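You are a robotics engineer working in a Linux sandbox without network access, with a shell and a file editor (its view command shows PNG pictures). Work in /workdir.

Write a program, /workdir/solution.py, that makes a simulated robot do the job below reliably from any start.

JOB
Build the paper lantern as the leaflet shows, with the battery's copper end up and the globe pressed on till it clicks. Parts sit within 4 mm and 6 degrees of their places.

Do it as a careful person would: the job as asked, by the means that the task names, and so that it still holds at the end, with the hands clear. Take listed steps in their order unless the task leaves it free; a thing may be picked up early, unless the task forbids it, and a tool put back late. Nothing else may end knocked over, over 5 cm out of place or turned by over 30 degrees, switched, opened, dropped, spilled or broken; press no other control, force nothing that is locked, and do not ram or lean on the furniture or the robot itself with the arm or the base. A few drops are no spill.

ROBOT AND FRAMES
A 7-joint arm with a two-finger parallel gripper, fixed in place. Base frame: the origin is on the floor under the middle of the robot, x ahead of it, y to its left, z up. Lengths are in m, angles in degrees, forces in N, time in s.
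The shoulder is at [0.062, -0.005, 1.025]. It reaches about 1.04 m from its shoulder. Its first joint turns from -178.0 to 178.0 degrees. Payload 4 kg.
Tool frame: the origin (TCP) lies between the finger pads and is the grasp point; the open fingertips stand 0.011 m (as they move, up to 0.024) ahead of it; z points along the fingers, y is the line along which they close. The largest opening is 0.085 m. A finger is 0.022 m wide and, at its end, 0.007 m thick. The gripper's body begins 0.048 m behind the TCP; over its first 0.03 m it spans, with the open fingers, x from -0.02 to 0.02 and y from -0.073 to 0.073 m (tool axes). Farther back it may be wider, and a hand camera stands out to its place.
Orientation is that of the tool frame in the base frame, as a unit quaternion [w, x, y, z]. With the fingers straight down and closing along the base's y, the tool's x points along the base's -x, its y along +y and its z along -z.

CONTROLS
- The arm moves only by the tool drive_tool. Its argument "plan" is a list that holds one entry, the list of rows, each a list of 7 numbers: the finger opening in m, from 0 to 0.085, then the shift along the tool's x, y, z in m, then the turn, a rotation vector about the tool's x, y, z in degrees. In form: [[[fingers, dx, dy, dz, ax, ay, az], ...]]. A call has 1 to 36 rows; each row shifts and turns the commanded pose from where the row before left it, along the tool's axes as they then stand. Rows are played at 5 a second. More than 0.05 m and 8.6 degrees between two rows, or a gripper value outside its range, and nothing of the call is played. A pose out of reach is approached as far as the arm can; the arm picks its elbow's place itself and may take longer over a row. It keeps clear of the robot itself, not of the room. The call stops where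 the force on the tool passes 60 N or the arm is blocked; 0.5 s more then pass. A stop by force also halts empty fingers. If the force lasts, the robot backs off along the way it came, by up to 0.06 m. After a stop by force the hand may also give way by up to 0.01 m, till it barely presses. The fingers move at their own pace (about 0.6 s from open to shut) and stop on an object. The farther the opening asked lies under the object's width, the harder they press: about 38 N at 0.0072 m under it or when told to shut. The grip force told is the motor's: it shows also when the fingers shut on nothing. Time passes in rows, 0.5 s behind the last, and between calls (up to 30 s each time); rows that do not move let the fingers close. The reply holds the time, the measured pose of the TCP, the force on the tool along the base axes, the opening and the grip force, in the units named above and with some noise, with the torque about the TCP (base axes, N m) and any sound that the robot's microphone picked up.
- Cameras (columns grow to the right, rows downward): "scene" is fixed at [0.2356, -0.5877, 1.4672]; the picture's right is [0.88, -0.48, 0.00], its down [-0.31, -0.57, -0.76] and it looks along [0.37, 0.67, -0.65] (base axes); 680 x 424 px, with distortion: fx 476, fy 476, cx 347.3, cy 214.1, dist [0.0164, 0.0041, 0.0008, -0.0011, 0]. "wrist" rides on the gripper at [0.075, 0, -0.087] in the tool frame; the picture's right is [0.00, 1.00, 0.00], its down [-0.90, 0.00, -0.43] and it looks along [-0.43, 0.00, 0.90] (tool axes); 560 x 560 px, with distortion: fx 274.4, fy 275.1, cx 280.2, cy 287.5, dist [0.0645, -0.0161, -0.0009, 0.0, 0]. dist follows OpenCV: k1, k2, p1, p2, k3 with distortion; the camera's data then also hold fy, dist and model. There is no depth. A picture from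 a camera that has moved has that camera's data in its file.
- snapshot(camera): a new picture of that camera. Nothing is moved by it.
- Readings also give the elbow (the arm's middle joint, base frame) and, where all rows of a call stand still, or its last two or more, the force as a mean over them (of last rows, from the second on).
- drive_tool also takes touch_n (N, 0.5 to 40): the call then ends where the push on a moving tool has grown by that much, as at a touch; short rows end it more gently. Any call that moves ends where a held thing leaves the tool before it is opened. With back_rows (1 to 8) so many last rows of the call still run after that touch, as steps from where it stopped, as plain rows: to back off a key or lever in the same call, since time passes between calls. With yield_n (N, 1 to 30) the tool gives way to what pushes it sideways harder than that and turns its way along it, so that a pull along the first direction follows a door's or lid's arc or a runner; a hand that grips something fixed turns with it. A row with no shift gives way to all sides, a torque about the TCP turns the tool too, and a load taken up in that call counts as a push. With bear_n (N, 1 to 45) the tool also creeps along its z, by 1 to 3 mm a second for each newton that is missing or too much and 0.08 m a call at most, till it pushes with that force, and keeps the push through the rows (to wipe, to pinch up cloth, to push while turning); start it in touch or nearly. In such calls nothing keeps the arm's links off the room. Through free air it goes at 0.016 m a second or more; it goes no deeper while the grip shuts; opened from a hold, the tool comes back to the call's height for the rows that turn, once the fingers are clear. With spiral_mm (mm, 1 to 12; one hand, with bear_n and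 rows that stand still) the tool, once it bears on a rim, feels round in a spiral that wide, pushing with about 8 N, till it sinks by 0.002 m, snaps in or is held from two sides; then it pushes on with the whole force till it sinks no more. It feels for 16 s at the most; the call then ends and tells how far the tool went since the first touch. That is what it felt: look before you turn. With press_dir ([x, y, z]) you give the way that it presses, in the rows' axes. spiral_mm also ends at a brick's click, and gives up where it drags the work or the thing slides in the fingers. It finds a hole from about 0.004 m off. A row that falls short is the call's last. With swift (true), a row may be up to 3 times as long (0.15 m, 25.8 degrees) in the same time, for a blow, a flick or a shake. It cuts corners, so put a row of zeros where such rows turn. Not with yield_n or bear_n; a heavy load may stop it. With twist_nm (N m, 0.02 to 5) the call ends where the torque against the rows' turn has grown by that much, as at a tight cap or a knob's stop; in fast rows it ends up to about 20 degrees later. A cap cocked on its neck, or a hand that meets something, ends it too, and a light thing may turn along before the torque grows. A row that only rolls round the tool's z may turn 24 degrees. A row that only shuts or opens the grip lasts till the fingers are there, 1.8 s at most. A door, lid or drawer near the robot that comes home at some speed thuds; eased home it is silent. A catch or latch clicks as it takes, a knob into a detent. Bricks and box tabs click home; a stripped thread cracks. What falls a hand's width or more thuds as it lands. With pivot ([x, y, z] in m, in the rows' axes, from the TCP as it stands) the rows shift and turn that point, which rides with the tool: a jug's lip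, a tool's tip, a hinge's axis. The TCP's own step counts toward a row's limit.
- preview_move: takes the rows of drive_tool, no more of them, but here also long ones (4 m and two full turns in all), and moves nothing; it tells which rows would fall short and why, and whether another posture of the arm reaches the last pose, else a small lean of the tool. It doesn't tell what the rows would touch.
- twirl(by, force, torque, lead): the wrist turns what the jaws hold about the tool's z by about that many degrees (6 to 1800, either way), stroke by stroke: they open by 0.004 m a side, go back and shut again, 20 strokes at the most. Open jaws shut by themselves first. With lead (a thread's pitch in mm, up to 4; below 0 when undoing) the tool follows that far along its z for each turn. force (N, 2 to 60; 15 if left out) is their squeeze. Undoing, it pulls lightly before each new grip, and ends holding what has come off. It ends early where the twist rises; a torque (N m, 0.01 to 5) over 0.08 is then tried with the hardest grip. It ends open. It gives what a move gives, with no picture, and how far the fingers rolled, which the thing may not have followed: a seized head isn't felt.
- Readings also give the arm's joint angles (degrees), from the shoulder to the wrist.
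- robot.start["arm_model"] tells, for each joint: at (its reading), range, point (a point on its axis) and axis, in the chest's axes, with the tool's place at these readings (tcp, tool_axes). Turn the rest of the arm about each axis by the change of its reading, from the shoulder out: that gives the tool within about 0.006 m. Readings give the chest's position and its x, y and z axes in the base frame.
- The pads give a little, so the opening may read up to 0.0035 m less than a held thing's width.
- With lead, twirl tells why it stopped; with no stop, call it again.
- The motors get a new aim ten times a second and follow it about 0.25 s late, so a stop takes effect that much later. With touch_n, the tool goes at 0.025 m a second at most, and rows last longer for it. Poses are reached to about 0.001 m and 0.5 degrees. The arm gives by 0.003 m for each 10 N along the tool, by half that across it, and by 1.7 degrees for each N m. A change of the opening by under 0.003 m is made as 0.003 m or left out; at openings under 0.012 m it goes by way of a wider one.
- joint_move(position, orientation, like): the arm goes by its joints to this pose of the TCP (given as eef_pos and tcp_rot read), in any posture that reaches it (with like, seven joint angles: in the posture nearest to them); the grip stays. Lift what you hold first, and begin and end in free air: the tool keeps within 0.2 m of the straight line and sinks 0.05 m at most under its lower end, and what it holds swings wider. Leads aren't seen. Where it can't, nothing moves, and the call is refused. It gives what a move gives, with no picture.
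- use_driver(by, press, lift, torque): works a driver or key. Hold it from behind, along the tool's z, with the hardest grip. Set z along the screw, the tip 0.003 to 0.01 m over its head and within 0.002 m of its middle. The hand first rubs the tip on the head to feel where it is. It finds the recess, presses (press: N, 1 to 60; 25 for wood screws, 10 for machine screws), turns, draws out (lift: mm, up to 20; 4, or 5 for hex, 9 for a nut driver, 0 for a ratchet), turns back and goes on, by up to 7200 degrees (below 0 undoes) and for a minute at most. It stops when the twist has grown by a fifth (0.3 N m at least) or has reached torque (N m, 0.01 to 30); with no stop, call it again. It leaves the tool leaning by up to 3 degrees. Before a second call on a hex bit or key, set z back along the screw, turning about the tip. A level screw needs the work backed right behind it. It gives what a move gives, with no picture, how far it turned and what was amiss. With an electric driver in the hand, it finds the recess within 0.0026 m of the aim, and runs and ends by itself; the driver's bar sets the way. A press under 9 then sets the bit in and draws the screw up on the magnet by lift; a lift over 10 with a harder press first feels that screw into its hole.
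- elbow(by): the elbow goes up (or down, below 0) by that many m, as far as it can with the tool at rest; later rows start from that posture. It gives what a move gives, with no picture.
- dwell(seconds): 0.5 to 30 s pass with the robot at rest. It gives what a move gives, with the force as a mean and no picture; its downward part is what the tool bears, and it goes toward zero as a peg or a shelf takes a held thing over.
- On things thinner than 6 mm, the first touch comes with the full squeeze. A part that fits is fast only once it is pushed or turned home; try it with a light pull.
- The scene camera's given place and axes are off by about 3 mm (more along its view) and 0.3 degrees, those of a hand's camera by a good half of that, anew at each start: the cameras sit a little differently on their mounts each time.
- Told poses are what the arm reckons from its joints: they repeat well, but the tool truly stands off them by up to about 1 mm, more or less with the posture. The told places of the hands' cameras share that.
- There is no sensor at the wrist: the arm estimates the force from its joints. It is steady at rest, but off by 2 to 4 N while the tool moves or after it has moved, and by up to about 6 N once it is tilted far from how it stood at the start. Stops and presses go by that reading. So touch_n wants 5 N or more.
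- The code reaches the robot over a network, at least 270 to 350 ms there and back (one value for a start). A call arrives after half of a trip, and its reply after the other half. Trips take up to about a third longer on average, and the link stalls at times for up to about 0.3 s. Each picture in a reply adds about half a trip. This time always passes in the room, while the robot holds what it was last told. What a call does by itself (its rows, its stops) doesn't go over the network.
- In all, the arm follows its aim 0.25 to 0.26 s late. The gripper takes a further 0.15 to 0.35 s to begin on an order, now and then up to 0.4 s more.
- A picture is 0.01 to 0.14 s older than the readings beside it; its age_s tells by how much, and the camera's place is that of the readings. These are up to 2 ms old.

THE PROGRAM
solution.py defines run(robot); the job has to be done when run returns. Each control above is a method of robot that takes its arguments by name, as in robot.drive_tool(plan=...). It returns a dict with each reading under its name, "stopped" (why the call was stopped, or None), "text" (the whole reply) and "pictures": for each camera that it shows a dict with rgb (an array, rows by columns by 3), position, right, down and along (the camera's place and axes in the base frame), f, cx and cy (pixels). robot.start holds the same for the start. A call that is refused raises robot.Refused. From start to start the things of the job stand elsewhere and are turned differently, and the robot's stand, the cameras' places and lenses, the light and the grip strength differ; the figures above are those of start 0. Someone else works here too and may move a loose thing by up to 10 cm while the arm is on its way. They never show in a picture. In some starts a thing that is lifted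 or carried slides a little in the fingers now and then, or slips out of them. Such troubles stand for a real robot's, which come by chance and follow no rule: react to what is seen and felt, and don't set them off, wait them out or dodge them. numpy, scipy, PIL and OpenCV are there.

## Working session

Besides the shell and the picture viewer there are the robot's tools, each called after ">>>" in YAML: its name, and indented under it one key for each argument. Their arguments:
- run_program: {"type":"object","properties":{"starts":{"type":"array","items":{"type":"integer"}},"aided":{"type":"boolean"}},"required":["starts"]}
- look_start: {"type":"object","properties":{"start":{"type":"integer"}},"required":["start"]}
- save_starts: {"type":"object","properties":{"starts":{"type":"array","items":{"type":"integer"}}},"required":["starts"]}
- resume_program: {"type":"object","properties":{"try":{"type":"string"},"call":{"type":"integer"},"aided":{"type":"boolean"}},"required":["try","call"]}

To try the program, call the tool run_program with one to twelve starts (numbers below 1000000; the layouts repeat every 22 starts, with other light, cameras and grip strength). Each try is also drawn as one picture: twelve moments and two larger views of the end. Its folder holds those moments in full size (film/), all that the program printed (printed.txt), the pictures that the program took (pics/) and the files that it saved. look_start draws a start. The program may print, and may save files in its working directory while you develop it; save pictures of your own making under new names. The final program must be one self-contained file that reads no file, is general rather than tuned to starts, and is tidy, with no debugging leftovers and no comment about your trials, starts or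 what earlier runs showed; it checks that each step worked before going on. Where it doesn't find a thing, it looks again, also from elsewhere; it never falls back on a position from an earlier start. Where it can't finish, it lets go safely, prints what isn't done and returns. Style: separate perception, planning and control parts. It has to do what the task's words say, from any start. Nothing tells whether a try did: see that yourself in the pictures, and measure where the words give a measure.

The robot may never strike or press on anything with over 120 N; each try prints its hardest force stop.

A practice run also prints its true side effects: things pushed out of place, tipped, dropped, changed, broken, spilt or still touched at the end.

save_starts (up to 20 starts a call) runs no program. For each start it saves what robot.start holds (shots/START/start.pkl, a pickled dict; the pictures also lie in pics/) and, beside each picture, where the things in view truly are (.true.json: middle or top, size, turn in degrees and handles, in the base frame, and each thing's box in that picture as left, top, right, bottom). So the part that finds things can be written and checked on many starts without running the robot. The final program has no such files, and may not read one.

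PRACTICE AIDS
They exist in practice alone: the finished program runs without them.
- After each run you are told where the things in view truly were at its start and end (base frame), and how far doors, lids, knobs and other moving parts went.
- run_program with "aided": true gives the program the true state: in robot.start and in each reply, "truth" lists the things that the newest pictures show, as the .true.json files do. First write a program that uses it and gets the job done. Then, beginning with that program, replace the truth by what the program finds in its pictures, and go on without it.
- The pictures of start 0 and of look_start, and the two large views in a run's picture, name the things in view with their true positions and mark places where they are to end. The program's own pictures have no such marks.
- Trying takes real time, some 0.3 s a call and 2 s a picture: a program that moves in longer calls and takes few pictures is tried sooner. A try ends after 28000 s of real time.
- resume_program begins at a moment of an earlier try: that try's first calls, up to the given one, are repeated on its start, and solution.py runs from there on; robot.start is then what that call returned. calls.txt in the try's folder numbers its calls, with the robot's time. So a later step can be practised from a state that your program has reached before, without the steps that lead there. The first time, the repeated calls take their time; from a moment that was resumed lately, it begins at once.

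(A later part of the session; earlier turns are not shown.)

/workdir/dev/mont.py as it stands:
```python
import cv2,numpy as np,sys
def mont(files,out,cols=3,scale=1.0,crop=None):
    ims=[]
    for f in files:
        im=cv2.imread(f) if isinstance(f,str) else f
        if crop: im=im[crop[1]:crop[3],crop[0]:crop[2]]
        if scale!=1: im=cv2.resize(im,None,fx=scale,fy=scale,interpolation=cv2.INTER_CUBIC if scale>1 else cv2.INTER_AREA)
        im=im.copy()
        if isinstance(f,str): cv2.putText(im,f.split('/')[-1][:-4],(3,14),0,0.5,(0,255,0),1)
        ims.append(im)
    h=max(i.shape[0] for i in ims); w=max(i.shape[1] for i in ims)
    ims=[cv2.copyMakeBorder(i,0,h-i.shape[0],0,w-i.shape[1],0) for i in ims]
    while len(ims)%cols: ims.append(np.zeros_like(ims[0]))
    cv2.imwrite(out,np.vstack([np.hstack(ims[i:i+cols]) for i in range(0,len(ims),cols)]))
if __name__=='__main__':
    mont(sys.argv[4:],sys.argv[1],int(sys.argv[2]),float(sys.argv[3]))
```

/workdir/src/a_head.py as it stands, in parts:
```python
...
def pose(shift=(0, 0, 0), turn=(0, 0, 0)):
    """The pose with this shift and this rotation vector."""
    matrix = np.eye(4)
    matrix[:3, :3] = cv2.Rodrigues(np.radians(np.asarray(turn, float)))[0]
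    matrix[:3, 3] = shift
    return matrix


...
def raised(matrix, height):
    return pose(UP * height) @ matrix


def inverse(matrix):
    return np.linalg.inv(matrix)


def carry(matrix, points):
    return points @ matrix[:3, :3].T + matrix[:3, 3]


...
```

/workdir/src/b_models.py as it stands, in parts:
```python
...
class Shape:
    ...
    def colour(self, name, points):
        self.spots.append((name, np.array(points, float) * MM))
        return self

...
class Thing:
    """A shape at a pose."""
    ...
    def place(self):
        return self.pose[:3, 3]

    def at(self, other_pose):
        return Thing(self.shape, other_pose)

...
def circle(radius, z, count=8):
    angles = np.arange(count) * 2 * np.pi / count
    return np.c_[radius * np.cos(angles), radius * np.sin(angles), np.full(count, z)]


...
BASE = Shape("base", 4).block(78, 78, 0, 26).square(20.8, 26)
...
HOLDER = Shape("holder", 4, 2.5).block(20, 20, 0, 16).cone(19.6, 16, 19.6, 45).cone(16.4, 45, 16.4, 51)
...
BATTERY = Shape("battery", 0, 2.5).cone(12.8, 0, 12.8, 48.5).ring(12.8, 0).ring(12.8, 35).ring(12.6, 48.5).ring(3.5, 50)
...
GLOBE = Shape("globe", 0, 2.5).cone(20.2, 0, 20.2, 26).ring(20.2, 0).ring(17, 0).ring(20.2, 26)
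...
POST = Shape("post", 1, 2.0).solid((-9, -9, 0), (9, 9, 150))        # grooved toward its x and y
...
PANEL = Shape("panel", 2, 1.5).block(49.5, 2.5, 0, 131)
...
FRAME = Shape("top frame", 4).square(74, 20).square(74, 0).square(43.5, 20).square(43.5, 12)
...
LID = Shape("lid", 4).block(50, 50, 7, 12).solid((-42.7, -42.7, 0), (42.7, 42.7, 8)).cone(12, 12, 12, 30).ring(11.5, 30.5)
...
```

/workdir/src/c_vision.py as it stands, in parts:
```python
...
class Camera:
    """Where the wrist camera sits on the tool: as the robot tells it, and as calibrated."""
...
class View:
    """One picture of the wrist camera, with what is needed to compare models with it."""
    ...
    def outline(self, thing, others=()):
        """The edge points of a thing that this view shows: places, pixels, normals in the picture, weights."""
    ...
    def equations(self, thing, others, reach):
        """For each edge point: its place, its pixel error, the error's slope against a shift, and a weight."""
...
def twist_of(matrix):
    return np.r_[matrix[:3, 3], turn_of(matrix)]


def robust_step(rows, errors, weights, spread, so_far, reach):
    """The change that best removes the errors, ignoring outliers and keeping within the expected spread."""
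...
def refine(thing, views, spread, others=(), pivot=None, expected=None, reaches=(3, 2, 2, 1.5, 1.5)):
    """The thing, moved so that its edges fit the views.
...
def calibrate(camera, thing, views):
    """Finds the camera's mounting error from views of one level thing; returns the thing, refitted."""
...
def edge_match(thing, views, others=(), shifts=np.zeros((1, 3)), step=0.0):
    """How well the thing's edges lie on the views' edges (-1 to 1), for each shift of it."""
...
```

View /tmp/a.png

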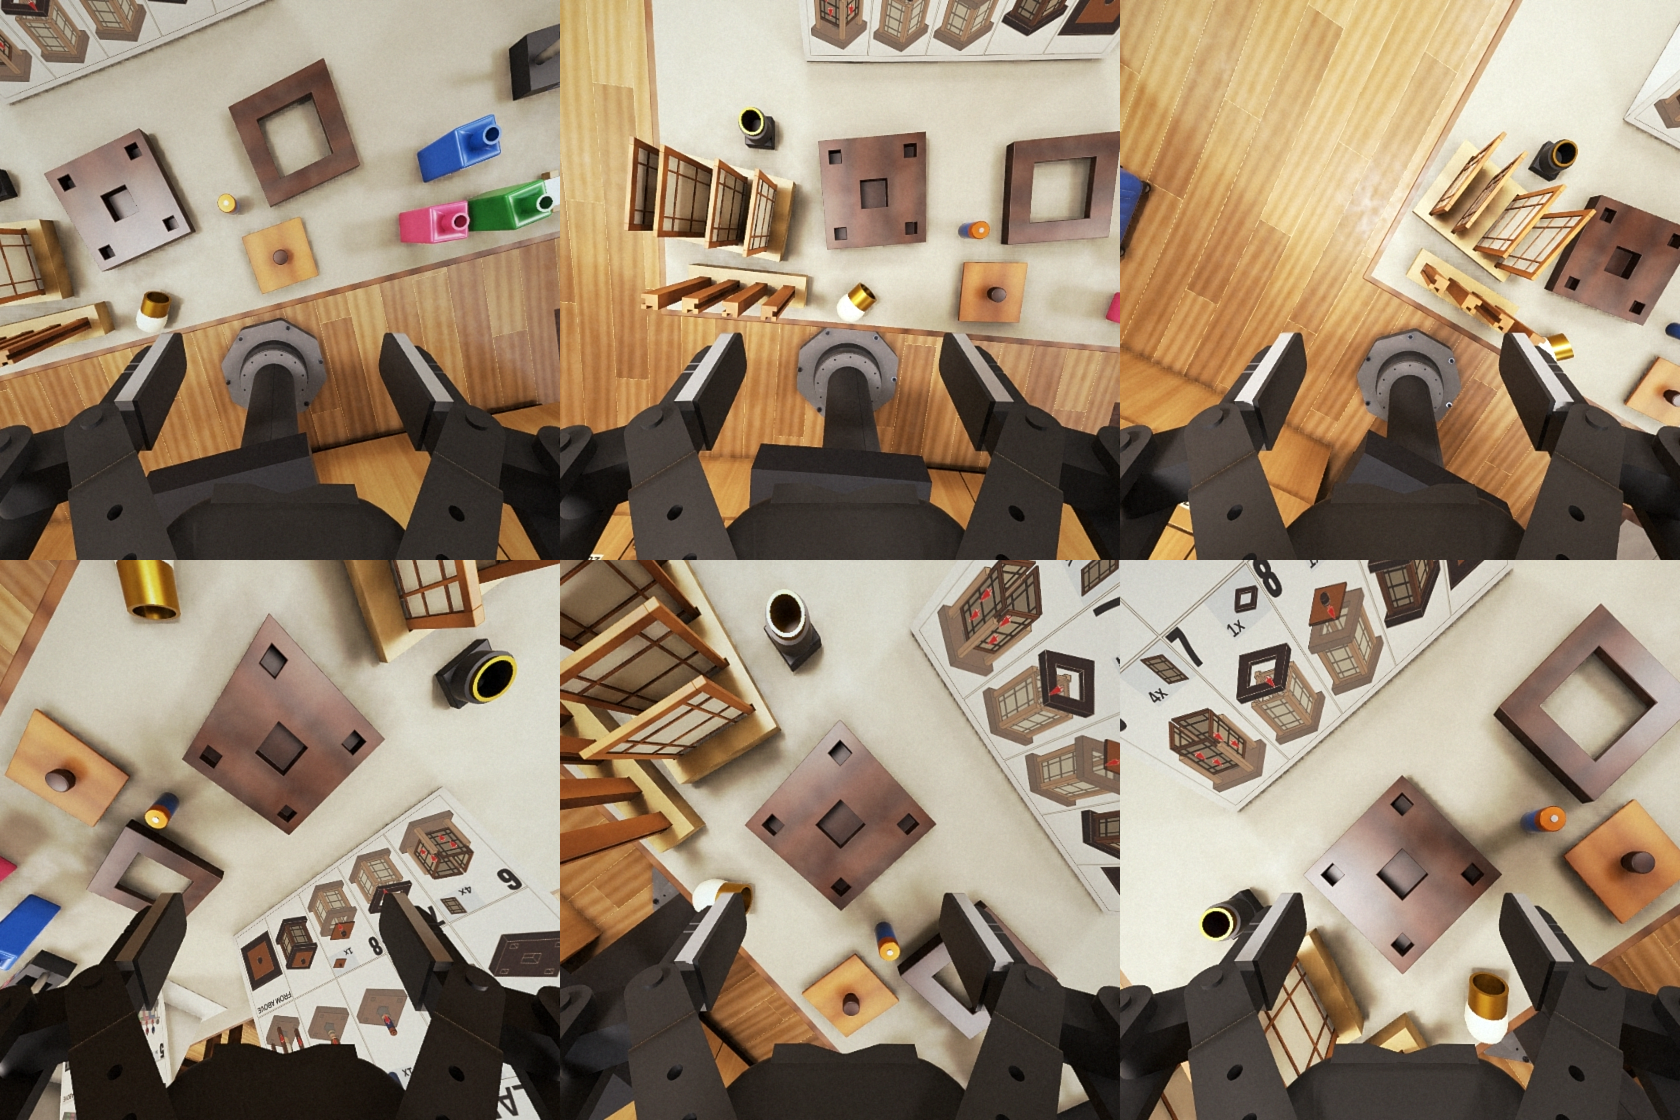

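```bash
cd /workdir && python3 - <<'E'
import pickle,sys,numpy as np
sys.path.insert(0,'dev')
from mont import mont
ims=[]
for s in range(23,33):
    d=pickle.load(open(f'runs/007_start{s}/log.pkl','rb'))
    ims.append(d['log'][1]['pic']['rgb'][:400,:,::-1])
mont(ims,'/tmp/a.png',4,0.8)
E
```

```text
(no output)
```

View /tmp/a.png

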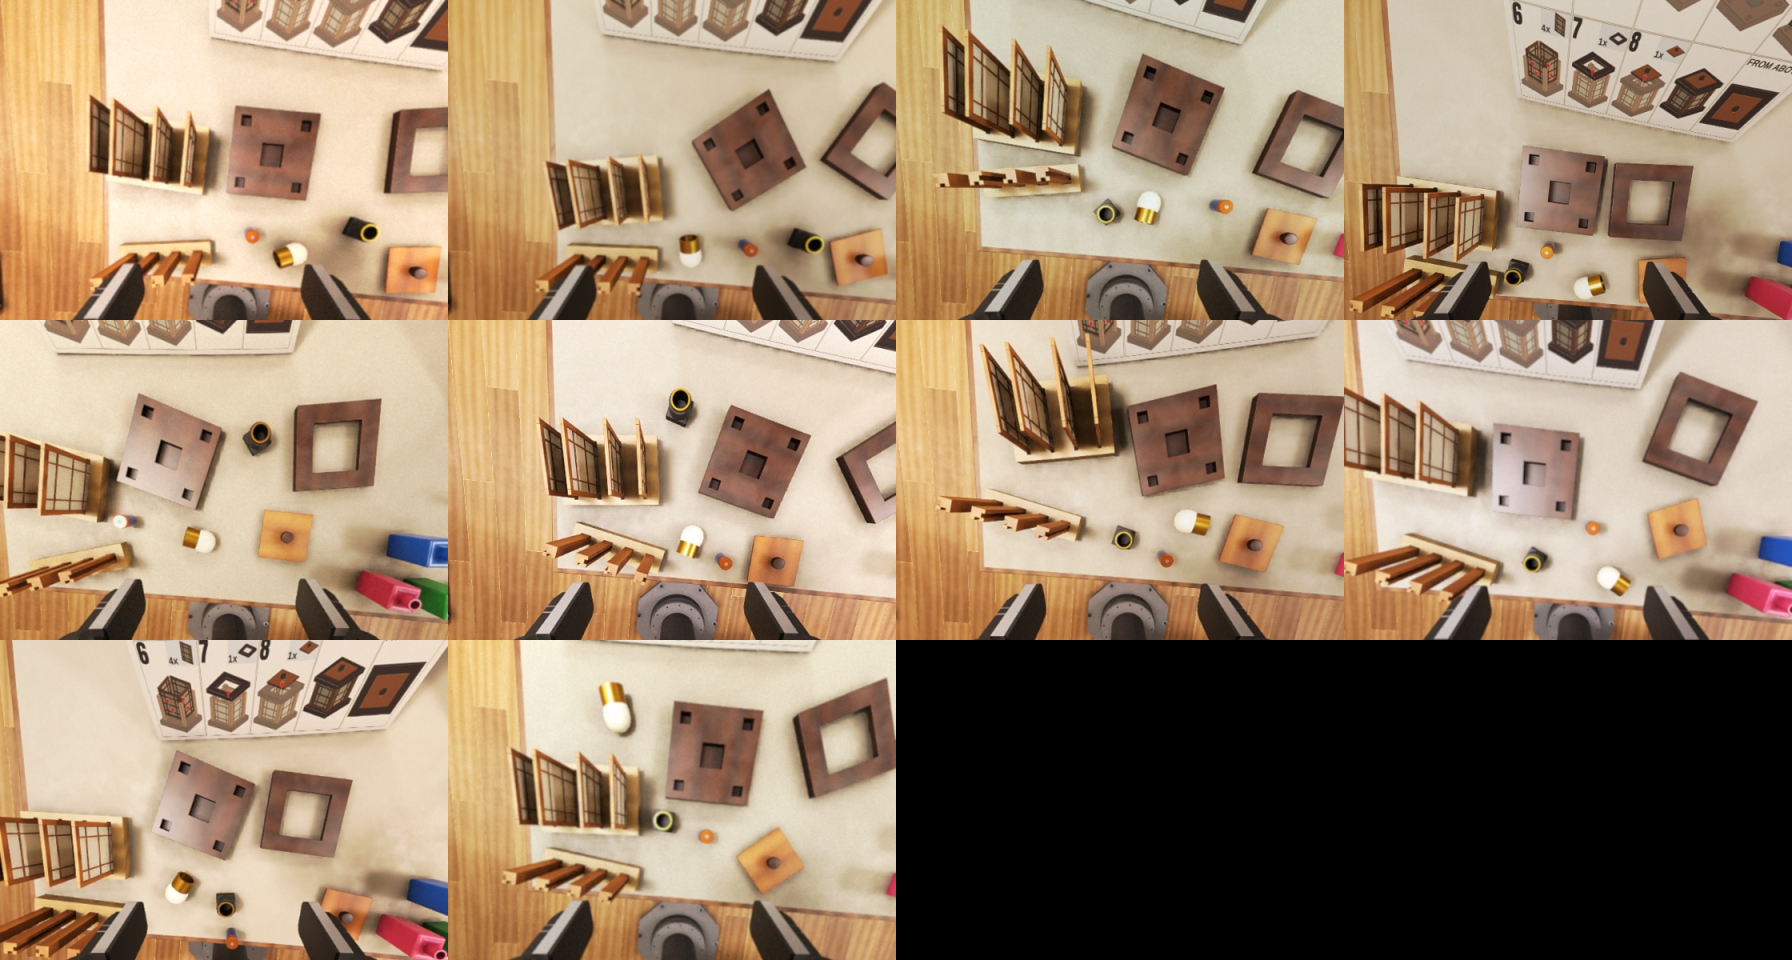

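```bash
cd /workdir && cat > dev/off.py <<'E'
import pickle,sys,time,numpy as np,cv2,subprocess,glob,importlib.util
sys.path.insert(0,'/workdir/dev')
from mont import mont
src=''.join(open(f).read() for f in sorted(glob.glob('/workdir/src/[a-z]_*.py')))
open('/tmp/sol_off.py','w').write(src)
exec(compile(src,'/tmp/sol_off.py','exec'),globals())
np.set_printoptions(precision=3,suppress=True,linewidth=170)
NAMES={'lantern base':BASE,'lamp holder':HOLDER,'battery':BATTERY,'top frame':FRAME,'lantern lid':LID,'grooved post':POST,'paper panel':PANEL,'lamp globe':GLOBE}
def true_things(truth):
    out=[]
    for t in truth:
        if t['name'] in NAMES and t['name']!='lamp globe':
            out.append(Thing(NAMES[t['name']],pose([*t['centre'][:2],t['foot_top_z'][0]],(0,0,t['yaw']))))
    return out
def load(s,run='007'):
    d=pickle.load(open(f'/workdir/runs/{run}_start{s}/log.pkl','rb'))
    cam=Camera(d['log'][0]['pic'],d['log'][0]['pose'])
    views=[View(l['pic'],cam,l['pose'],l['opening']) for l in d['log']]
    truth={}
    for tr in [l['truth'] for l in d['log']]+[d['start']['truth']]:
        for t in tr or []:
            truth.setdefault((t['name'],tuple(np.round(t['centre'],2))),t)
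    return cam,views,list(truth.values()),d
def overlay(v,things,size=400,pad=14,others=(),whole=False,dots=True):
    px=[v.outline(t,others)[1] for t in things]; uv=np.vstack(px)
    if len(uv)==0: return np.zeros((size,size,3),np.uint8)
    c=(uv.min(0)+uv.max(0))/2; h=(uv.max(0)-uv.min(0)).max()/2+pad
    if whole: c=np.array([280,280]);h=280
    k=size/(2*h); M=np.array([[k,0,-k*(c[0]-h)],[0,k,-k*(c[1]-h)]])
    im=cv2.warpAffine(np.clip(v.image,0,255).astype(np.uint8)[...,::-1].copy(),M,(size,size),flags=cv2.INTER_CUBIC)
    if dots:
        for p in uv@M[:,:2].T+M[:,2]: cv2.circle(im,tuple((p*16).astype(int).tolist()),15,(0,255,0),-1,cv2.LINE_AA,4)
    return im
E
cat > dev/t1.py <<'E'
exec(open('/workdir/dev/off.py').read())
for s in range(22,33):
    cam,views,truth,d=load(s)
    b=[t for t in true_things(truth) if t.shape is BASE][0]
    t0=time.time()
    f=calibrate(cam,b,views)
    res=[np.median(np.abs(v.equations(f,(),1.5)[1])) for v in views[3:]]
    per=[twist_of(inverse(f.pose)@refine(f,[v],(5,5,.01,.01,.01,3)).pose)[[0,1,5]]*[1000,1000,1] for v in views[3:]]
    print(s,'err',twist_of(cam.error)*[1e3,1e3,1e3,1,1,1],'drift',cam.drift*1e3,'base',twist_of(inverse(b.pose)@f.pose)[[0,1,2,5]]*[1e3,1e3,1e3,1],np.round(res,2),'spread',np.abs(per).max(0),round(time.time()-t0,1),edge_match(f,views))
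E
python3 dev/t1.py
```

```text
22 err [-1.298 -0.504  1.171  0.037  0.034 -0.048] drift [-0.662 -0.924 -0.581] base [ 0.226 -0.517 -0.326  0.124] [0.2  0.16 0.29 0.26] spread [0.183 0.402 0.198] 0.2 [0.788]
23 err [-0.034  1.045  2.581  0.067  0.169 -0.09 ] drift [-0.582  0.938 -0.257] base [-1.274 -0.432 -1.072 -0.255] [0.3  0.31 0.32 0.33] spread [0.167 0.263 0.066] 0.2 [0.766]
24 err [-0.099 -0.644  2.234 -0.127 -0.164  0.087] drift [0.817 0.136 0.237] base [-0.08   0.206 -1.261 -0.277] [0.32 0.27 0.29 0.35] spread [0.094 0.061 0.063] 0.2 [0.781]
25 err [ 0.64   2.175  1.317 -0.03  -0.027  0.105] drift [ 0.027 -0.599 -0.035] base [-0.481 -0.734 -0.706 -0.327] [0.19 0.2  0.25 0.32] spread [0.285 0.133 0.094] 0.2 [0.804]
26 err [ 0.858 -0.152 -0.641 -0.169  0.011  0.089] drift [ 0.613 -0.692  1.431] base [-0.462  0.378 -2.601 -0.353] [0.28 0.17 0.33 0.46] spread [0.545 0.708 0.047] 0.2 [0.764]
27 err [ 0.801  2.957 -2.887  0.003  0.426  0.117] drift [-0.262 -1.01   0.763] base [-0.424 -0.497 -1.797 -0.033] [0.28 0.18 0.19 0.25] spread [0.283 0.165 0.108] 0.2 [0.776]
28 err [ 2.315  1.918 -2.074  0.087  0.066  0.006] drift [-0.593 -0.565  0.234] base [-0.486  0.583 -0.407 -0.292] [0.15 0.19 0.15 0.22] spread [0.086 0.105 0.044] 0.2 [0.804]
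29 err [ 0.103 -0.068 -1.56  -0.098 -0.268  0.185] drift [ 0.05  -1.226  0.443] base [ 0.391  0.643 -0.902 -0.025] [0.24 0.18 0.17 0.3 ] spread [0.077 0.158 0.104] 0.2 [0.78]
30 err [ 0.682 -1.577 -0.893 -0.168 -0.053 -0.067] drift [-0.303  0.915  0.325] base [ 0.497  0.579 -1.207  0.337] [0.25 0.24 0.26 0.3 ] spread [0.088 0.101 0.17 ] 0.3 [0.768]
31 err [ 0.485  0.31  -1.3   -0.149  0.221 -0.123] drift [-0.692 -0.637 -0.968] base [-0.648 -0.016  0.242 -0.441] [0.21 0.2  0.2  0.26] spread [0.113 0.173 0.017] 0.3 [0.771]
32 err [ 0.67   3.088  2.747  0.088 -0.024 -0.012] drift [-0.884  0.76  -0.82 ] base [-0.529  0.653 -0.119 -0.077] [0.29 0.26 0.28 0.3 ] spread [0.13  0.087 0.097] 0.3 [0.78]
```

```bash
cd /workdir && cat > dev/t2.py <<'E'
exec(open('/workdir/dev/off.py').read())
cam,views,truth,d=load(26)
things=true_things(truth)
b=calibrate(cam,[t for t in things if t.shape is BASE][0],views)
ims=[overlay(v,[b],450) for v in views[3:]]
for sh in (HOLDER,BATTERY):
    t=[t for t in things if t.shape is sh][0]
    t=refine(t,views,(3,3,.01,.01,.01,3))
    ims+=[overlay(v,[t],450) for v in views[3:]]
mont(ims,'/tmp/a.png',4)
E
python3 dev/t2.py
```

```text
(no output)
```

View /tmp/a.png

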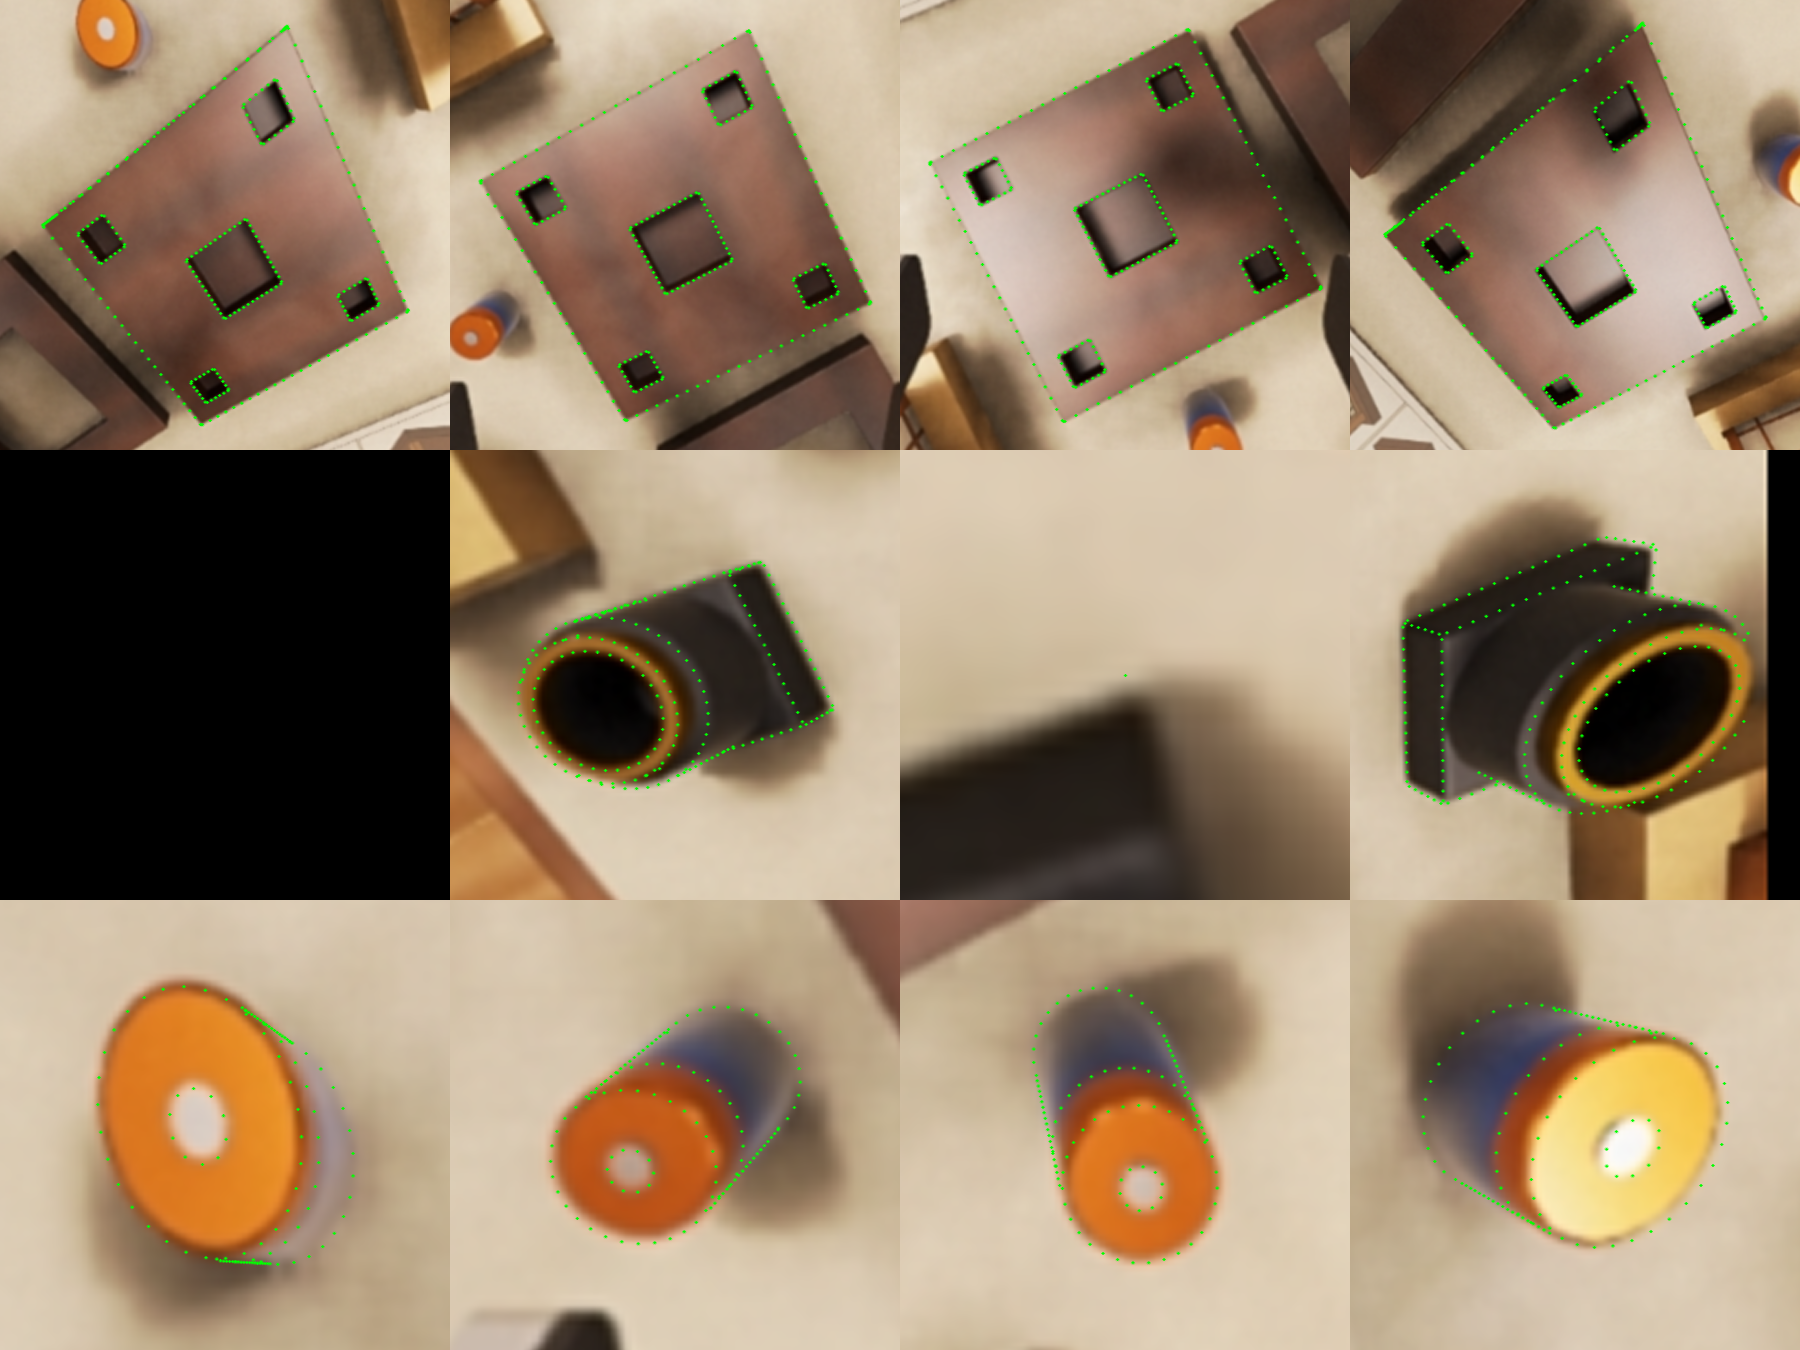

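```bash
cd /workdir && cat > dev/t3.py <<'E'
exec(open('/workdir/dev/off.py').read())
import collections
for gamma in (1,1.5,2.2):
    out=[];acc=collections.defaultdict(list)
    for s in range(22,33):
        cam,views,truth,d=load(s)
        for v,l in zip(views,d['log']):
            v.image=cv2.GaussianBlur((255*(l['pic']['rgb']/255.)**gamma).astype(np.float32),(0,0),0.6)
        things=true_things(truth)
        b=[t for t in things if t.shape is BASE][0]
        f=calibrate(cam,b,views)
        res=np.mean([np.median(np.abs(v.equations(f,(),1.5)[1])) for v in views[3:]])
        per=[twist_of(inverse(f.pose)@refine(f,[v],(5,5,.01,.01,.01,3)).pose)[[0,1,5]]*[1000,1000,1] for v in views[3:]]
        out.append([res,(f.place[2]-0.74)*1e3,np.abs(per)[:,:2].max()])
        for t in things:
            if t.shape in (POST,PANEL): continue
            t=refine(t.at(raised(t.pose,f.place[2]-0.74)),views,(3,3,.01,.01,.01,3))
            for v in views:
                P,e,S,w=v.equations(t,[o for o in things if o.shape is not t.shape],2)
                if not len(P): continue
                L=carry(inverse(t.pose),P)*1e3; S=S@t.pose[:3,:3]/1e3
                for p,ee,ss,ww in zip(L,e,S,w):
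                    rr=round(np.hypot(*p[:2]),1); q=p.copy()
                    if t.shape is BASE and 44<np.abs(p[:2]).min()and np.abs(p[:2]).max()<66: q[:2]-=np.sign(p[:2])*55
                    m=round(np.abs(q[:2]).max(),1)
                    acc[(t.shape.name,'r',rr,round(p[2],1))].append((ss[:2]@p[:2]/rr,ss[2],ee,ww))
                    k=np.abs(q[:2]).argmax()
                    acc[(t.shape.name,'s',m,round(p[2],1))].append((ss[k]*np.sign(q[k]),ss[2],ee,ww))
    print('gamma',gamma,np.mean(out,0),np.std(out,0))
    for k,a in sorted(acc.items()):
        a=np.array(a)
        if len(a)<500: continue
        x=robust_step(a[:,:2],a[:,2],a[:,3],np.array([3.,3]),np.zeros(2),2)
        print('   ',k[0],k[1],float(k[2]),float(k[3]),np.round(x,2),round(a[:,3].mean(),2))
E
python3 dev/t3.py
```

```text
gamma 1 [ 0.253 -0.923  0.245] [0.043 0.767 0.174]
    base r 21.1 26.0 [-0.01 -0.4 ] 0.99
    base r 21.8 26.0 [-0.02 -0.35] 0.99
    base r 23.0 26.0 [-0.05 -0.28] 0.99
    base r 24.6 26.0 [-0.12 -0.15] 0.99
    base r 26.5 26.0 [-0.25  0.06] 0.99
    base r 28.7 26.0 [-0.26  0.25] 0.99
    base r 64.9 26.0 [0.03 0.57] 0.99
    base r 67.4 26.0 [0.11 0.37] 0.99
    base r 70.0 26.0 [0.09 0.33] 0.99
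    base r 72.7 26.0 [0.16 0.39] 0.99
    base r 75.4 26.0 [0.31 0.43] 0.99
    base r 78.1 26.0 [0.02 0.29] 0.99
    base r 78.6 26.0 [-0.1   0.23] 0.99
    base r 79.5 26.0 [-0.35  0.41] 0.99
    base r 79.8 26.0 [-0.05  0.13] 0.99
    base r 81.4 26.0 [-0.04  0.17] 0.98
    base r 81.6 26.0 [-0.44  0.24] 0.99
    base r 83.6 26.0 [-0.03  0.1 ] 0.98
    base r 83.7 26.0 [-0.43  0.18] 0.99
    base r 86.0 26.0 [-0.48  0.25] 0.99
    base r 86.3 26.0 [-0.04  0.05] 0.98
    base r 88.3 26.0 [-0.57  0.34] 0.99
    base r 89.3 26.0 [-0.05  0.11] 0.99
    base r 90.7 26.0 [-0.47  0.35] 0.99
    base r 92.8 26.0 [-0.05  0.08] 0.98
    base r 96.6 26.0 [-0.05  0.1 ] 0.98
    base r 100.6 26.0 [-0.03  0.09] 0.99
    base r 105.0 26.0 [-0.07  0.07] 0.99
    base r 109.6 26.0 [-0.09 -0.12] 0.98
    base s 9.6 26.0 [-0.23  0.15] 0.99
    base s 20.8 26.0 [-0.09 -0.16] 0.99
    base s 78.0 0.0 [-0.06  1.55] 0.94
    base s 78.0 26.0 [-0.05  0.11] 0.98
    battery r 12.6 48.5 [-0.03 -0.43] 0.89
    battery r 12.8 0.0 [-0.24  1.58] 0.81
    battery r 12.8 35.0 [-0.17  1.02] 0.84
    holder r 13.4 51.0 [-0.36  0.38] 0.92
    holder r 16.4 51.0 [ 0.02 -0.05] 0.9
    holder r 19.6 45.0 [-0.11 -0.76] 0.82
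    holder s 20.0 0.0 [-0.22  1.32] 0.86
    holder s 20.0 16.0 [-0.1  1. ] 0.81
    lid r 11.5 30.5 [0.19 0.37] 0.96
    lid s 50.0 7.0 [-0.25 -0.17] 0.84
    lid s 50.0 12.0 [-0.17  0.1 ] 0.94
    top frame s 43.5 12.0 [-0.11 -2.06] 0.87
    top frame s 43.5 20.0 [-0.2  -0.04] 0.96
    top frame s 74.0 0.0 [-0.    1.74] 0.94
    top frame s 74.0 20.0 [-0.08 -0.1 ] 0.97
gamma 1.5 [ 0.203 -0.669  0.235] [0.041 0.81  0.178]
    base r 21.1 26.0 [ 0.09 -0.34] 0.99
    base r 21.8 26.0 [ 0.09 -0.3 ] 0.99
    base r 23.0 26.0 [ 0.07 -0.23] 0.99
    base r 24.6 26.0 [ 0.02 -0.12] 0.99
    base r 26.5 26.0 [-0.05  0.01] 0.99
    base r 28.7 26.0 [-0.07  0.1 ] 0.99
    base r 64.9 26.0 [-0.15  0.36] 0.99
    base r 67.4 26.0 [-0.13  0.25] 0.99
    base r 70.0 26.0 [-0.16  0.22] 0.99
    base r 72.7 26.0 [-0.12  0.26] 0.99
    base r 75.4 26.0 [-0.04  0.28] 0.99
    base r 78.1 26.0 [-0.08  0.22] 0.99
    base r 78.6 26.0 [-0.12  0.2 ] 0.99
    base r 79.5 26.0 [-0.2   0.24] 0.99
    base r 79.8 26.0 [-0.07  0.1 ] 0.98
    base r 81.4 26.0 [-0.05  0.12] 0.98
    base r 81.6 26.0 [-0.24  0.17] 0.99
    base r 83.6 26.0 [-0.05  0.07] 0.98
    base r 83.7 26.0 [-0.24  0.15] 0.99
    base r 86.0 26.0 [-0.26  0.21] 0.99
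    base r 86.3 26.0 [-0.04 -0.01] 0.98
    base r 88.3 26.0 [-0.31  0.23] 0.99
    base r 89.3 26.0 [-0.05  0.07] 0.98
    base r 90.7 26.0 [-0.28  0.18] 0.99
    base r 92.8 26.0 [-0.05  0.06] 0.98
    base r 96.6 26.0 [-0.06  0.08] 0.98
    base r 100.6 26.0 [-0.05  0.07] 0.99
    base r 105.0 26.0 [-0.06  0.03] 0.99
    base r 109.6 26.0 [-0.06 -0.23] 0.98
    base s 9.6 26.0 [-0.07  0.02] 0.99
    base s 20.8 26.0 [ 0.03 -0.15] 0.99
    base s 78.0 -0.0 [-0.03  1.  ] 0.93
    base s 78.0 26.0 [-0.06  0.07] 0.98
    battery r 12.6 48.5 [-0.06 -0.38] 0.89
    battery r 12.8 0.0 [-0.22  1.23] 0.81
    battery r 12.8 35.0 [-0.02  1.11] 0.84
    holder r 13.4 51.0 [-0.18  0.27] 0.91
    holder r 16.4 51.0 [-0.03 -0.06] 0.91
    holder r 19.6 45.0 [-0.09 -0.76] 0.79
    holder s 20.0 0.0 [-0.12  1.01] 0.85
    holder s 20.0 16.0 [-0.05  1.09] 0.74
    lid r 11.5 30.5 [0.21 0.39] 0.96
    lid s 50.0 7.0 [-0.52 -0.49] 0.8
    lid s 50.0 12.0 [-0.25 -0.01] 0.94
    top frame s 43.5 12.0 [-0.14 -2.39] 0.81
    top frame s 43.5 20.0 [-0.16 -0.04] 0.96
    top frame s 74.0 0.0 [0.01 1.23] 0.92
    top frame s 74.0 20.0 [-0.11 -0.12] 0.97
gamma 2.2 [ 0.203 -0.414  0.228] [0.039 0.914 0.155]
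    base r 21.1 26.0 [ 0.21 -0.28] 0.99
    base r 21.8 26.0 [ 0.22 -0.25] 0.99
    base r 23.0 26.0 [ 0.2  -0.19] 0.99
    base r 24.6 26.0 [ 0.18 -0.11] 0.99
    base r 26.5 26.0 [ 0.16 -0.07] 0.99
    base r 28.7 26.0 [ 0.11 -0.02] 0.98
    base r 64.9 26.0 [-0.36  0.2 ] 0.99
    base r 67.4 26.0 [-0.42  0.12] 0.99
    base r 70.0 26.0 [-0.45  0.11] 0.99
    base r 72.7 26.0 [-0.43  0.12] 0.99
    base r 75.4 26.0 [-0.4   0.12] 0.99
    base r 78.1 26.0 [-0.19  0.21] 0.98
    base r 78.6 26.0 [-0.12  0.25] 0.97
    base r 79.5 26.0 [-0.05  0.12] 0.98
    base r 79.8 26.0 [-0.08  0.17] 0.98
    base r 81.4 26.0 [-0.06  0.17] 0.97
    base r 81.6 26.0 [-0.04  0.11] 0.99
    base r 83.6 26.0 [-0.05  0.1 ] 0.97
    base r 83.7 26.0 [-0.04  0.11] 0.99
    base r 86.0 26.0 [-0.05  0.15] 0.98
    base r 86.3 26.0 [-0.03  0.02] 0.97
    base r 88.3 26.0 [-0.07  0.14] 0.98
    base r 89.3 26.0 [-0.07  0.13] 0.97
    base r 90.7 26.0 [-0.1   0.06] 0.97
    base r 92.8 26.0 [-0.08  0.15] 0.97
    base r 96.6 26.0 [-0.09  0.17] 0.97
    base r 100.6 26.0 [-0.07  0.16] 0.98
    base r 105.0 26.0 [-0.04  0.06] 0.98
    base r 109.6 26.0 [-0.02 -0.3 ] 0.98
    base s 9.6 26.0 [ 0.11 -0.12] 0.99
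    base s 20.8 26.0 [ 0.16 -0.15] 0.99
    base s 78.0 0.0 [0.03 0.49] 0.88
    base s 78.0 26.0 [-0.06  0.12] 0.97
    battery r 12.6 48.5 [-0.13 -0.3 ] 0.89
    battery r 12.8 0.0 [-0.17  0.85] 0.81
    battery r 12.8 35.0 [0.13 1.35] 0.83
    holder r 13.4 51.0 [-0.03  0.23] 0.9
    holder r 16.4 51.0 [-0.09  0.01] 0.92
    holder r 19.6 45.0 [-0.08 -0.71] 0.72
    holder s 20.0 0.0 [0.03 0.84] 0.83
    holder s 20.0 16.0 [0.04 1.21] 0.61
    lid r 11.5 30.5 [0.22 0.27] 0.95
    lid s 50.0 7.0 [-0.96  0.01] 0.77
    lid s 50.0 12.0 [-0.35 -0.19] 0.94
    top frame s 43.5 12.0 [-0.2  -2.71] 0.71
    top frame s 43.5 20.0 [-0.12  0.04] 0.93
    top frame s 74.0 0.0 [0.08 0.84] 0.85
    top frame s 74.0 20.0 [-0.14 -0.06] 0.96
```

```bash
cd /workdir && cat > dev/t4.py <<'E'
exec(open('/workdir/dev/off.py').read())
ims=[]
for s,k in ((22,0),(23,1),(26,5),(30,1),(24,0),(27,4)):
    cam,views,truth,d=load(s); v=views[k]
    im=d['log'][k]['pic']['rgb'][...,::-1].copy()
    im[v.open_sight==0]=im[v.open_sight==0]//2+np.array([0,80,0],np.uint8)
    a=np.dstack([v.colour('blue'),v.colour('pale'),v.colour('warm')])
    b=np.dstack([v.colour('vivid'),v.colour('black'),v.colour('dark')])
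    ims+=[im,(a*255).astype(np.uint8),(b*255).astype(np.uint8)]
mont(ims,'/tmp/a.png',6,0.55)
E
python3 dev/t4.py
```

```text
(no output)
```

View /tmp/a.png

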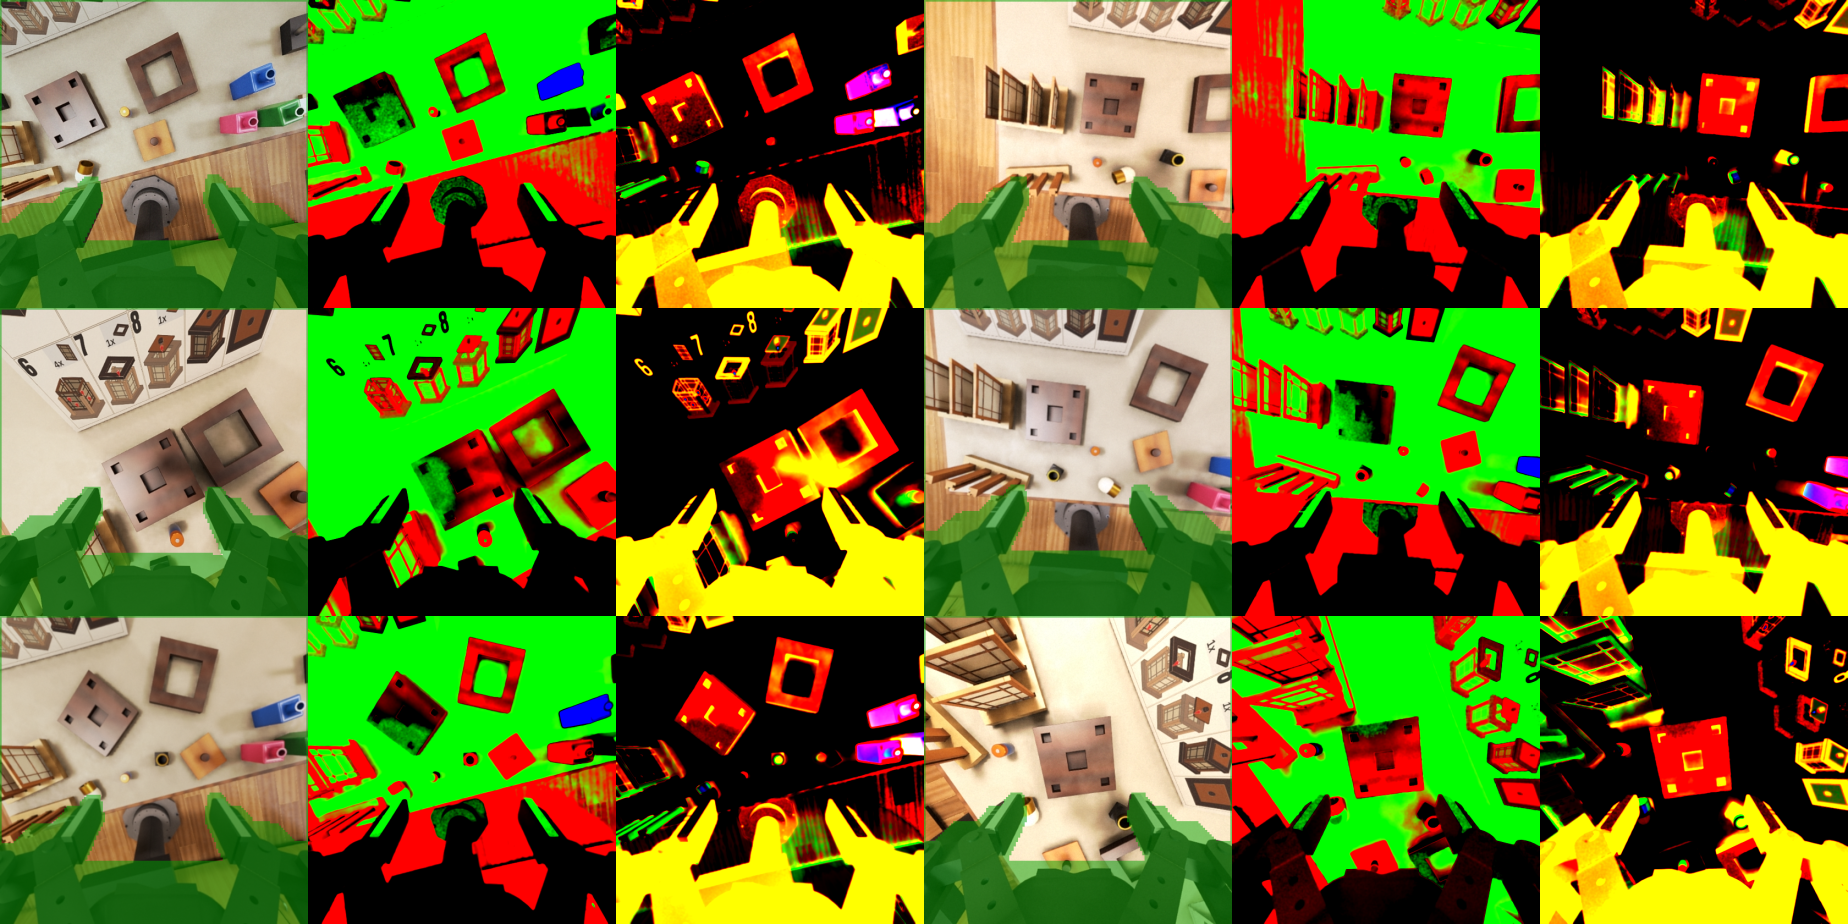

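```bash
cd /workdir && python3 - <<'E'
import json,glob,numpy as np,pickle,collections
names=collections.Counter()
for s in range(22):
    T={}
    for f in glob.glob(f'shots/{s}/pics/*.true.json'):
        j=json.load(open(f)); j=j if isinstance(j,list) else j.get('things',j)
        for t in j: T[(t['name'],tuple(t.get('centre',t.get('top',[]))))]=t
    T=list(T.values()); names.update({t['name'] for t in T})
    L=[t for t in T if 'leaflet' in t['name']]
    b=[t for t in T if t['name']=='lantern base'][0]
    if s==0: print(L)
    out=''
    if L:
        l=L[0]; n=np.array([np.cos(np.radians(l['yaw']+90)),np.sin(np.radians(l['yaw']+90))])
        ds=sorted((round(float((np.array(l['centre'][:2])-t['centre'][:2])@n-0.09),3),t['name']) for t in T if t is not l and abs((np.array(l['centre'][:2])-t['centre'][:2])@[-n[1],n[0]])<0.28)
        out=ds[:3]
    print(s,np.round(np.hypot(b['centre'][0]-.062,b['centre'][1]),3),out)
print(names)
E
```

```text
[]
0 0.616 
1 0.619 
2 0.625 
3 0.679 
4 0.548 
5 0.665 
6 0.644 
7 0.672 
8 0.626 
9 0.594 
10 0.68 
11 0.637 
12 0.62 
13 0.692 
14 0.611 
15 0.628 
16 0.629 
17 0.688 
18 0.698 
19 0.606 
20 0.743 
21 0.715 
Counter({'lamp holder': 22, 'lamp globe': 22, 'top frame': 22, 'lantern lid': 22, 'battery': 22, 'grooved post': 22, 'paper panel': 22, 'lantern base': 22, 'post stand': 18, 'panel stand': 11, 'pink conditioner bottle': 6, 'green body soap bottle': 1, 'blue shampoo bottle': 1})
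```

```bash
cd /workdir && ls shots/0 shots/0/pics start0/pics; cat start0/pics/000_scene.json | head -c 1500; echo; head -c 1200 shots/3/pics/*scene*.true.json; echo; grep -ril leaflet shots runs start0 | head; python3 - <<'E'
import pickle
d=pickle.load(open('/workdir/runs/007_start23/log.pkl','rb'))
for l in d['log']: print([t['name'] for t in l['truth']])
E
```

```text
shots/0:
pics
start.pkl

shots/0/pics:
000_scene.json
000_scene.png
000_scene.true.json
000_wrist.json
000_wrist.png
000_wrist.true.json

start0/pics:
000_scene.json
000_scene.png
000_wrist.json
000_wrist.png
{"position": [0.2356, -0.5877, 1.4672], "right": [0.875, -0.4841, 0.0], "down": [-0.3143, -0.568, -0.7607], "along": [0.3683, 0.6656, -0.6491], "f": 476.0, "cx": 347.3, "cy": 214.1, "fy": 476.0, "dist": [0.0164, 0.0041, 0.0008, -0.0011, 0], "model": "radial", "age_s": 0.114}
{"time_s": 0.0, "things": [{"name": "lantern base", "centre": [0.741, 0.011, 0.753], "size": [0.156, 0.156, 0.026], "yaw": 165.0, "tilt": 0, "foot_top_z": [0.74, 0.766], "box": [241, 165, 356, 263]}, {"name": "lamp holder", "centre": [0.56, 0.107, 0.765], "size": [0.04, 0.04, 0.051], "yaw": 136.0, "tilt": 0, "foot_top_z": [0.74, 0.791], "box": [373, 250, 405, 288]}, {"name": "battery", "centre": [0.592, -0.115, 0.765], "size": [0.026, 0.026, 0.05], "yaw": -160.0, "tilt": 0, "foot_top_z": [0.74, 0.79], "box": [383, 155, 397, 181]}, {"name": "grooved post", "centre": [0.597, 0.321, 0.821], "size": [0.018, 0.018, 0.15], "yaw": 99.0, "tilt": 0, "foot_top_z": [0.746, 0.896], "box": [337, 338, 351, 388]}, {"name": "paper panel", "centre": [0.734, 0.328, 0.811], "size": [0.099, 0.005, 0.131], "yaw": -3.0, "tilt": 3, "foot_top_z": [0.746, 0.877], "box": [208, 327, 286, 383]}, {"name": "grooved post", "centre": [0.604, 0.277, 0.821],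 "size": [0.018, 0.018, 0.15], "yaw": -171.0, "tilt": 0, "foot_top_z": [0.746, 0.896], "box": [338, 308, 351, 355]}, {"name": "paper panel", "centre": [0.732, 0.29, 0.811], "size": [0.099, 0.005, 0.131], "yaw": -3.0, "tilt": 3, "foot_top_z": [0.746, 0.877], "box
runs/007_start27/log.pkl
runs/007_start25/log.pkl
runs/005_start1/log.pkl
runs/007_start22/log.pkl
runs/007_start26/log.pkl
runs/007_start23/log.pkl
runs/004_start1/printed.txt
runs/004_start1/log.pkl
runs/003_start0/log.pkl
runs/007_start31/log.pkl
['lantern base', 'lamp holder', 'battery', 'grooved post', 'paper panel', 'grooved post', 'paper panel', 'grooved post', 'paper panel', 'grooved post', 'paper panel', 'top frame', 'lantern lid', 'lamp globe', 'pink conditioner bottle', 'blue shampoo bottle']
['lantern base', 'lamp holder', 'battery', 'grooved post', 'paper panel', 'grooved post', 'paper panel', 'grooved post', 'paper panel', 'grooved post', 'paper panel', 'top frame', 'lantern lid', 'lamp globe', 'post stand', 'panel stand']
['lantern base', 'lamp holder', 'battery', 'grooved post', 'paper panel', 'grooved post', 'paper panel', 'grooved post', 'paper panel', 'grooved post', 'paper panel', 'top frame', 'lantern lid', 'lamp globe', 'post stand', 'panel stand']
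['lantern base', 'lamp holder', 'battery', 'grooved post', 'paper panel', 'grooved post', 'paper panel', 'grooved post', 'paper panel', 'grooved post', 'paper panel', 'top frame', 'lantern lid', 'lamp globe', 'lantern leaflet', 'panel stand']
['lantern base', 'lamp holder', 'battery', 'grooved post', 'paper panel', 'grooved post', 'paper panel', 'grooved post', 'paper panel', 'grooved post', 'paper panel', 'top frame', 'lantern lid', 'lamp globe', 'panel stand', 'lantern leaflet']
['lantern base', 'lamp holder', 'battery', 'grooved post', 'paper panel', 'grooved post', 'paper panel', 'grooved post', 'paper panel', 'grooved post', 'paper panel', 'top frame', 'lantern lid', 'lamp globe', 'panel stand', 'lantern leaflet']
['lantern base', 'lamp holder', 'battery', 'grooved post', 'paper panel', 'grooved post', 'paper panel', 'grooved post', 'paper panel', 'grooved post', 'paper panel', 'top frame', 'lantern lid', 'lamp globe', 'panel stand', 'lantern leaflet']
```

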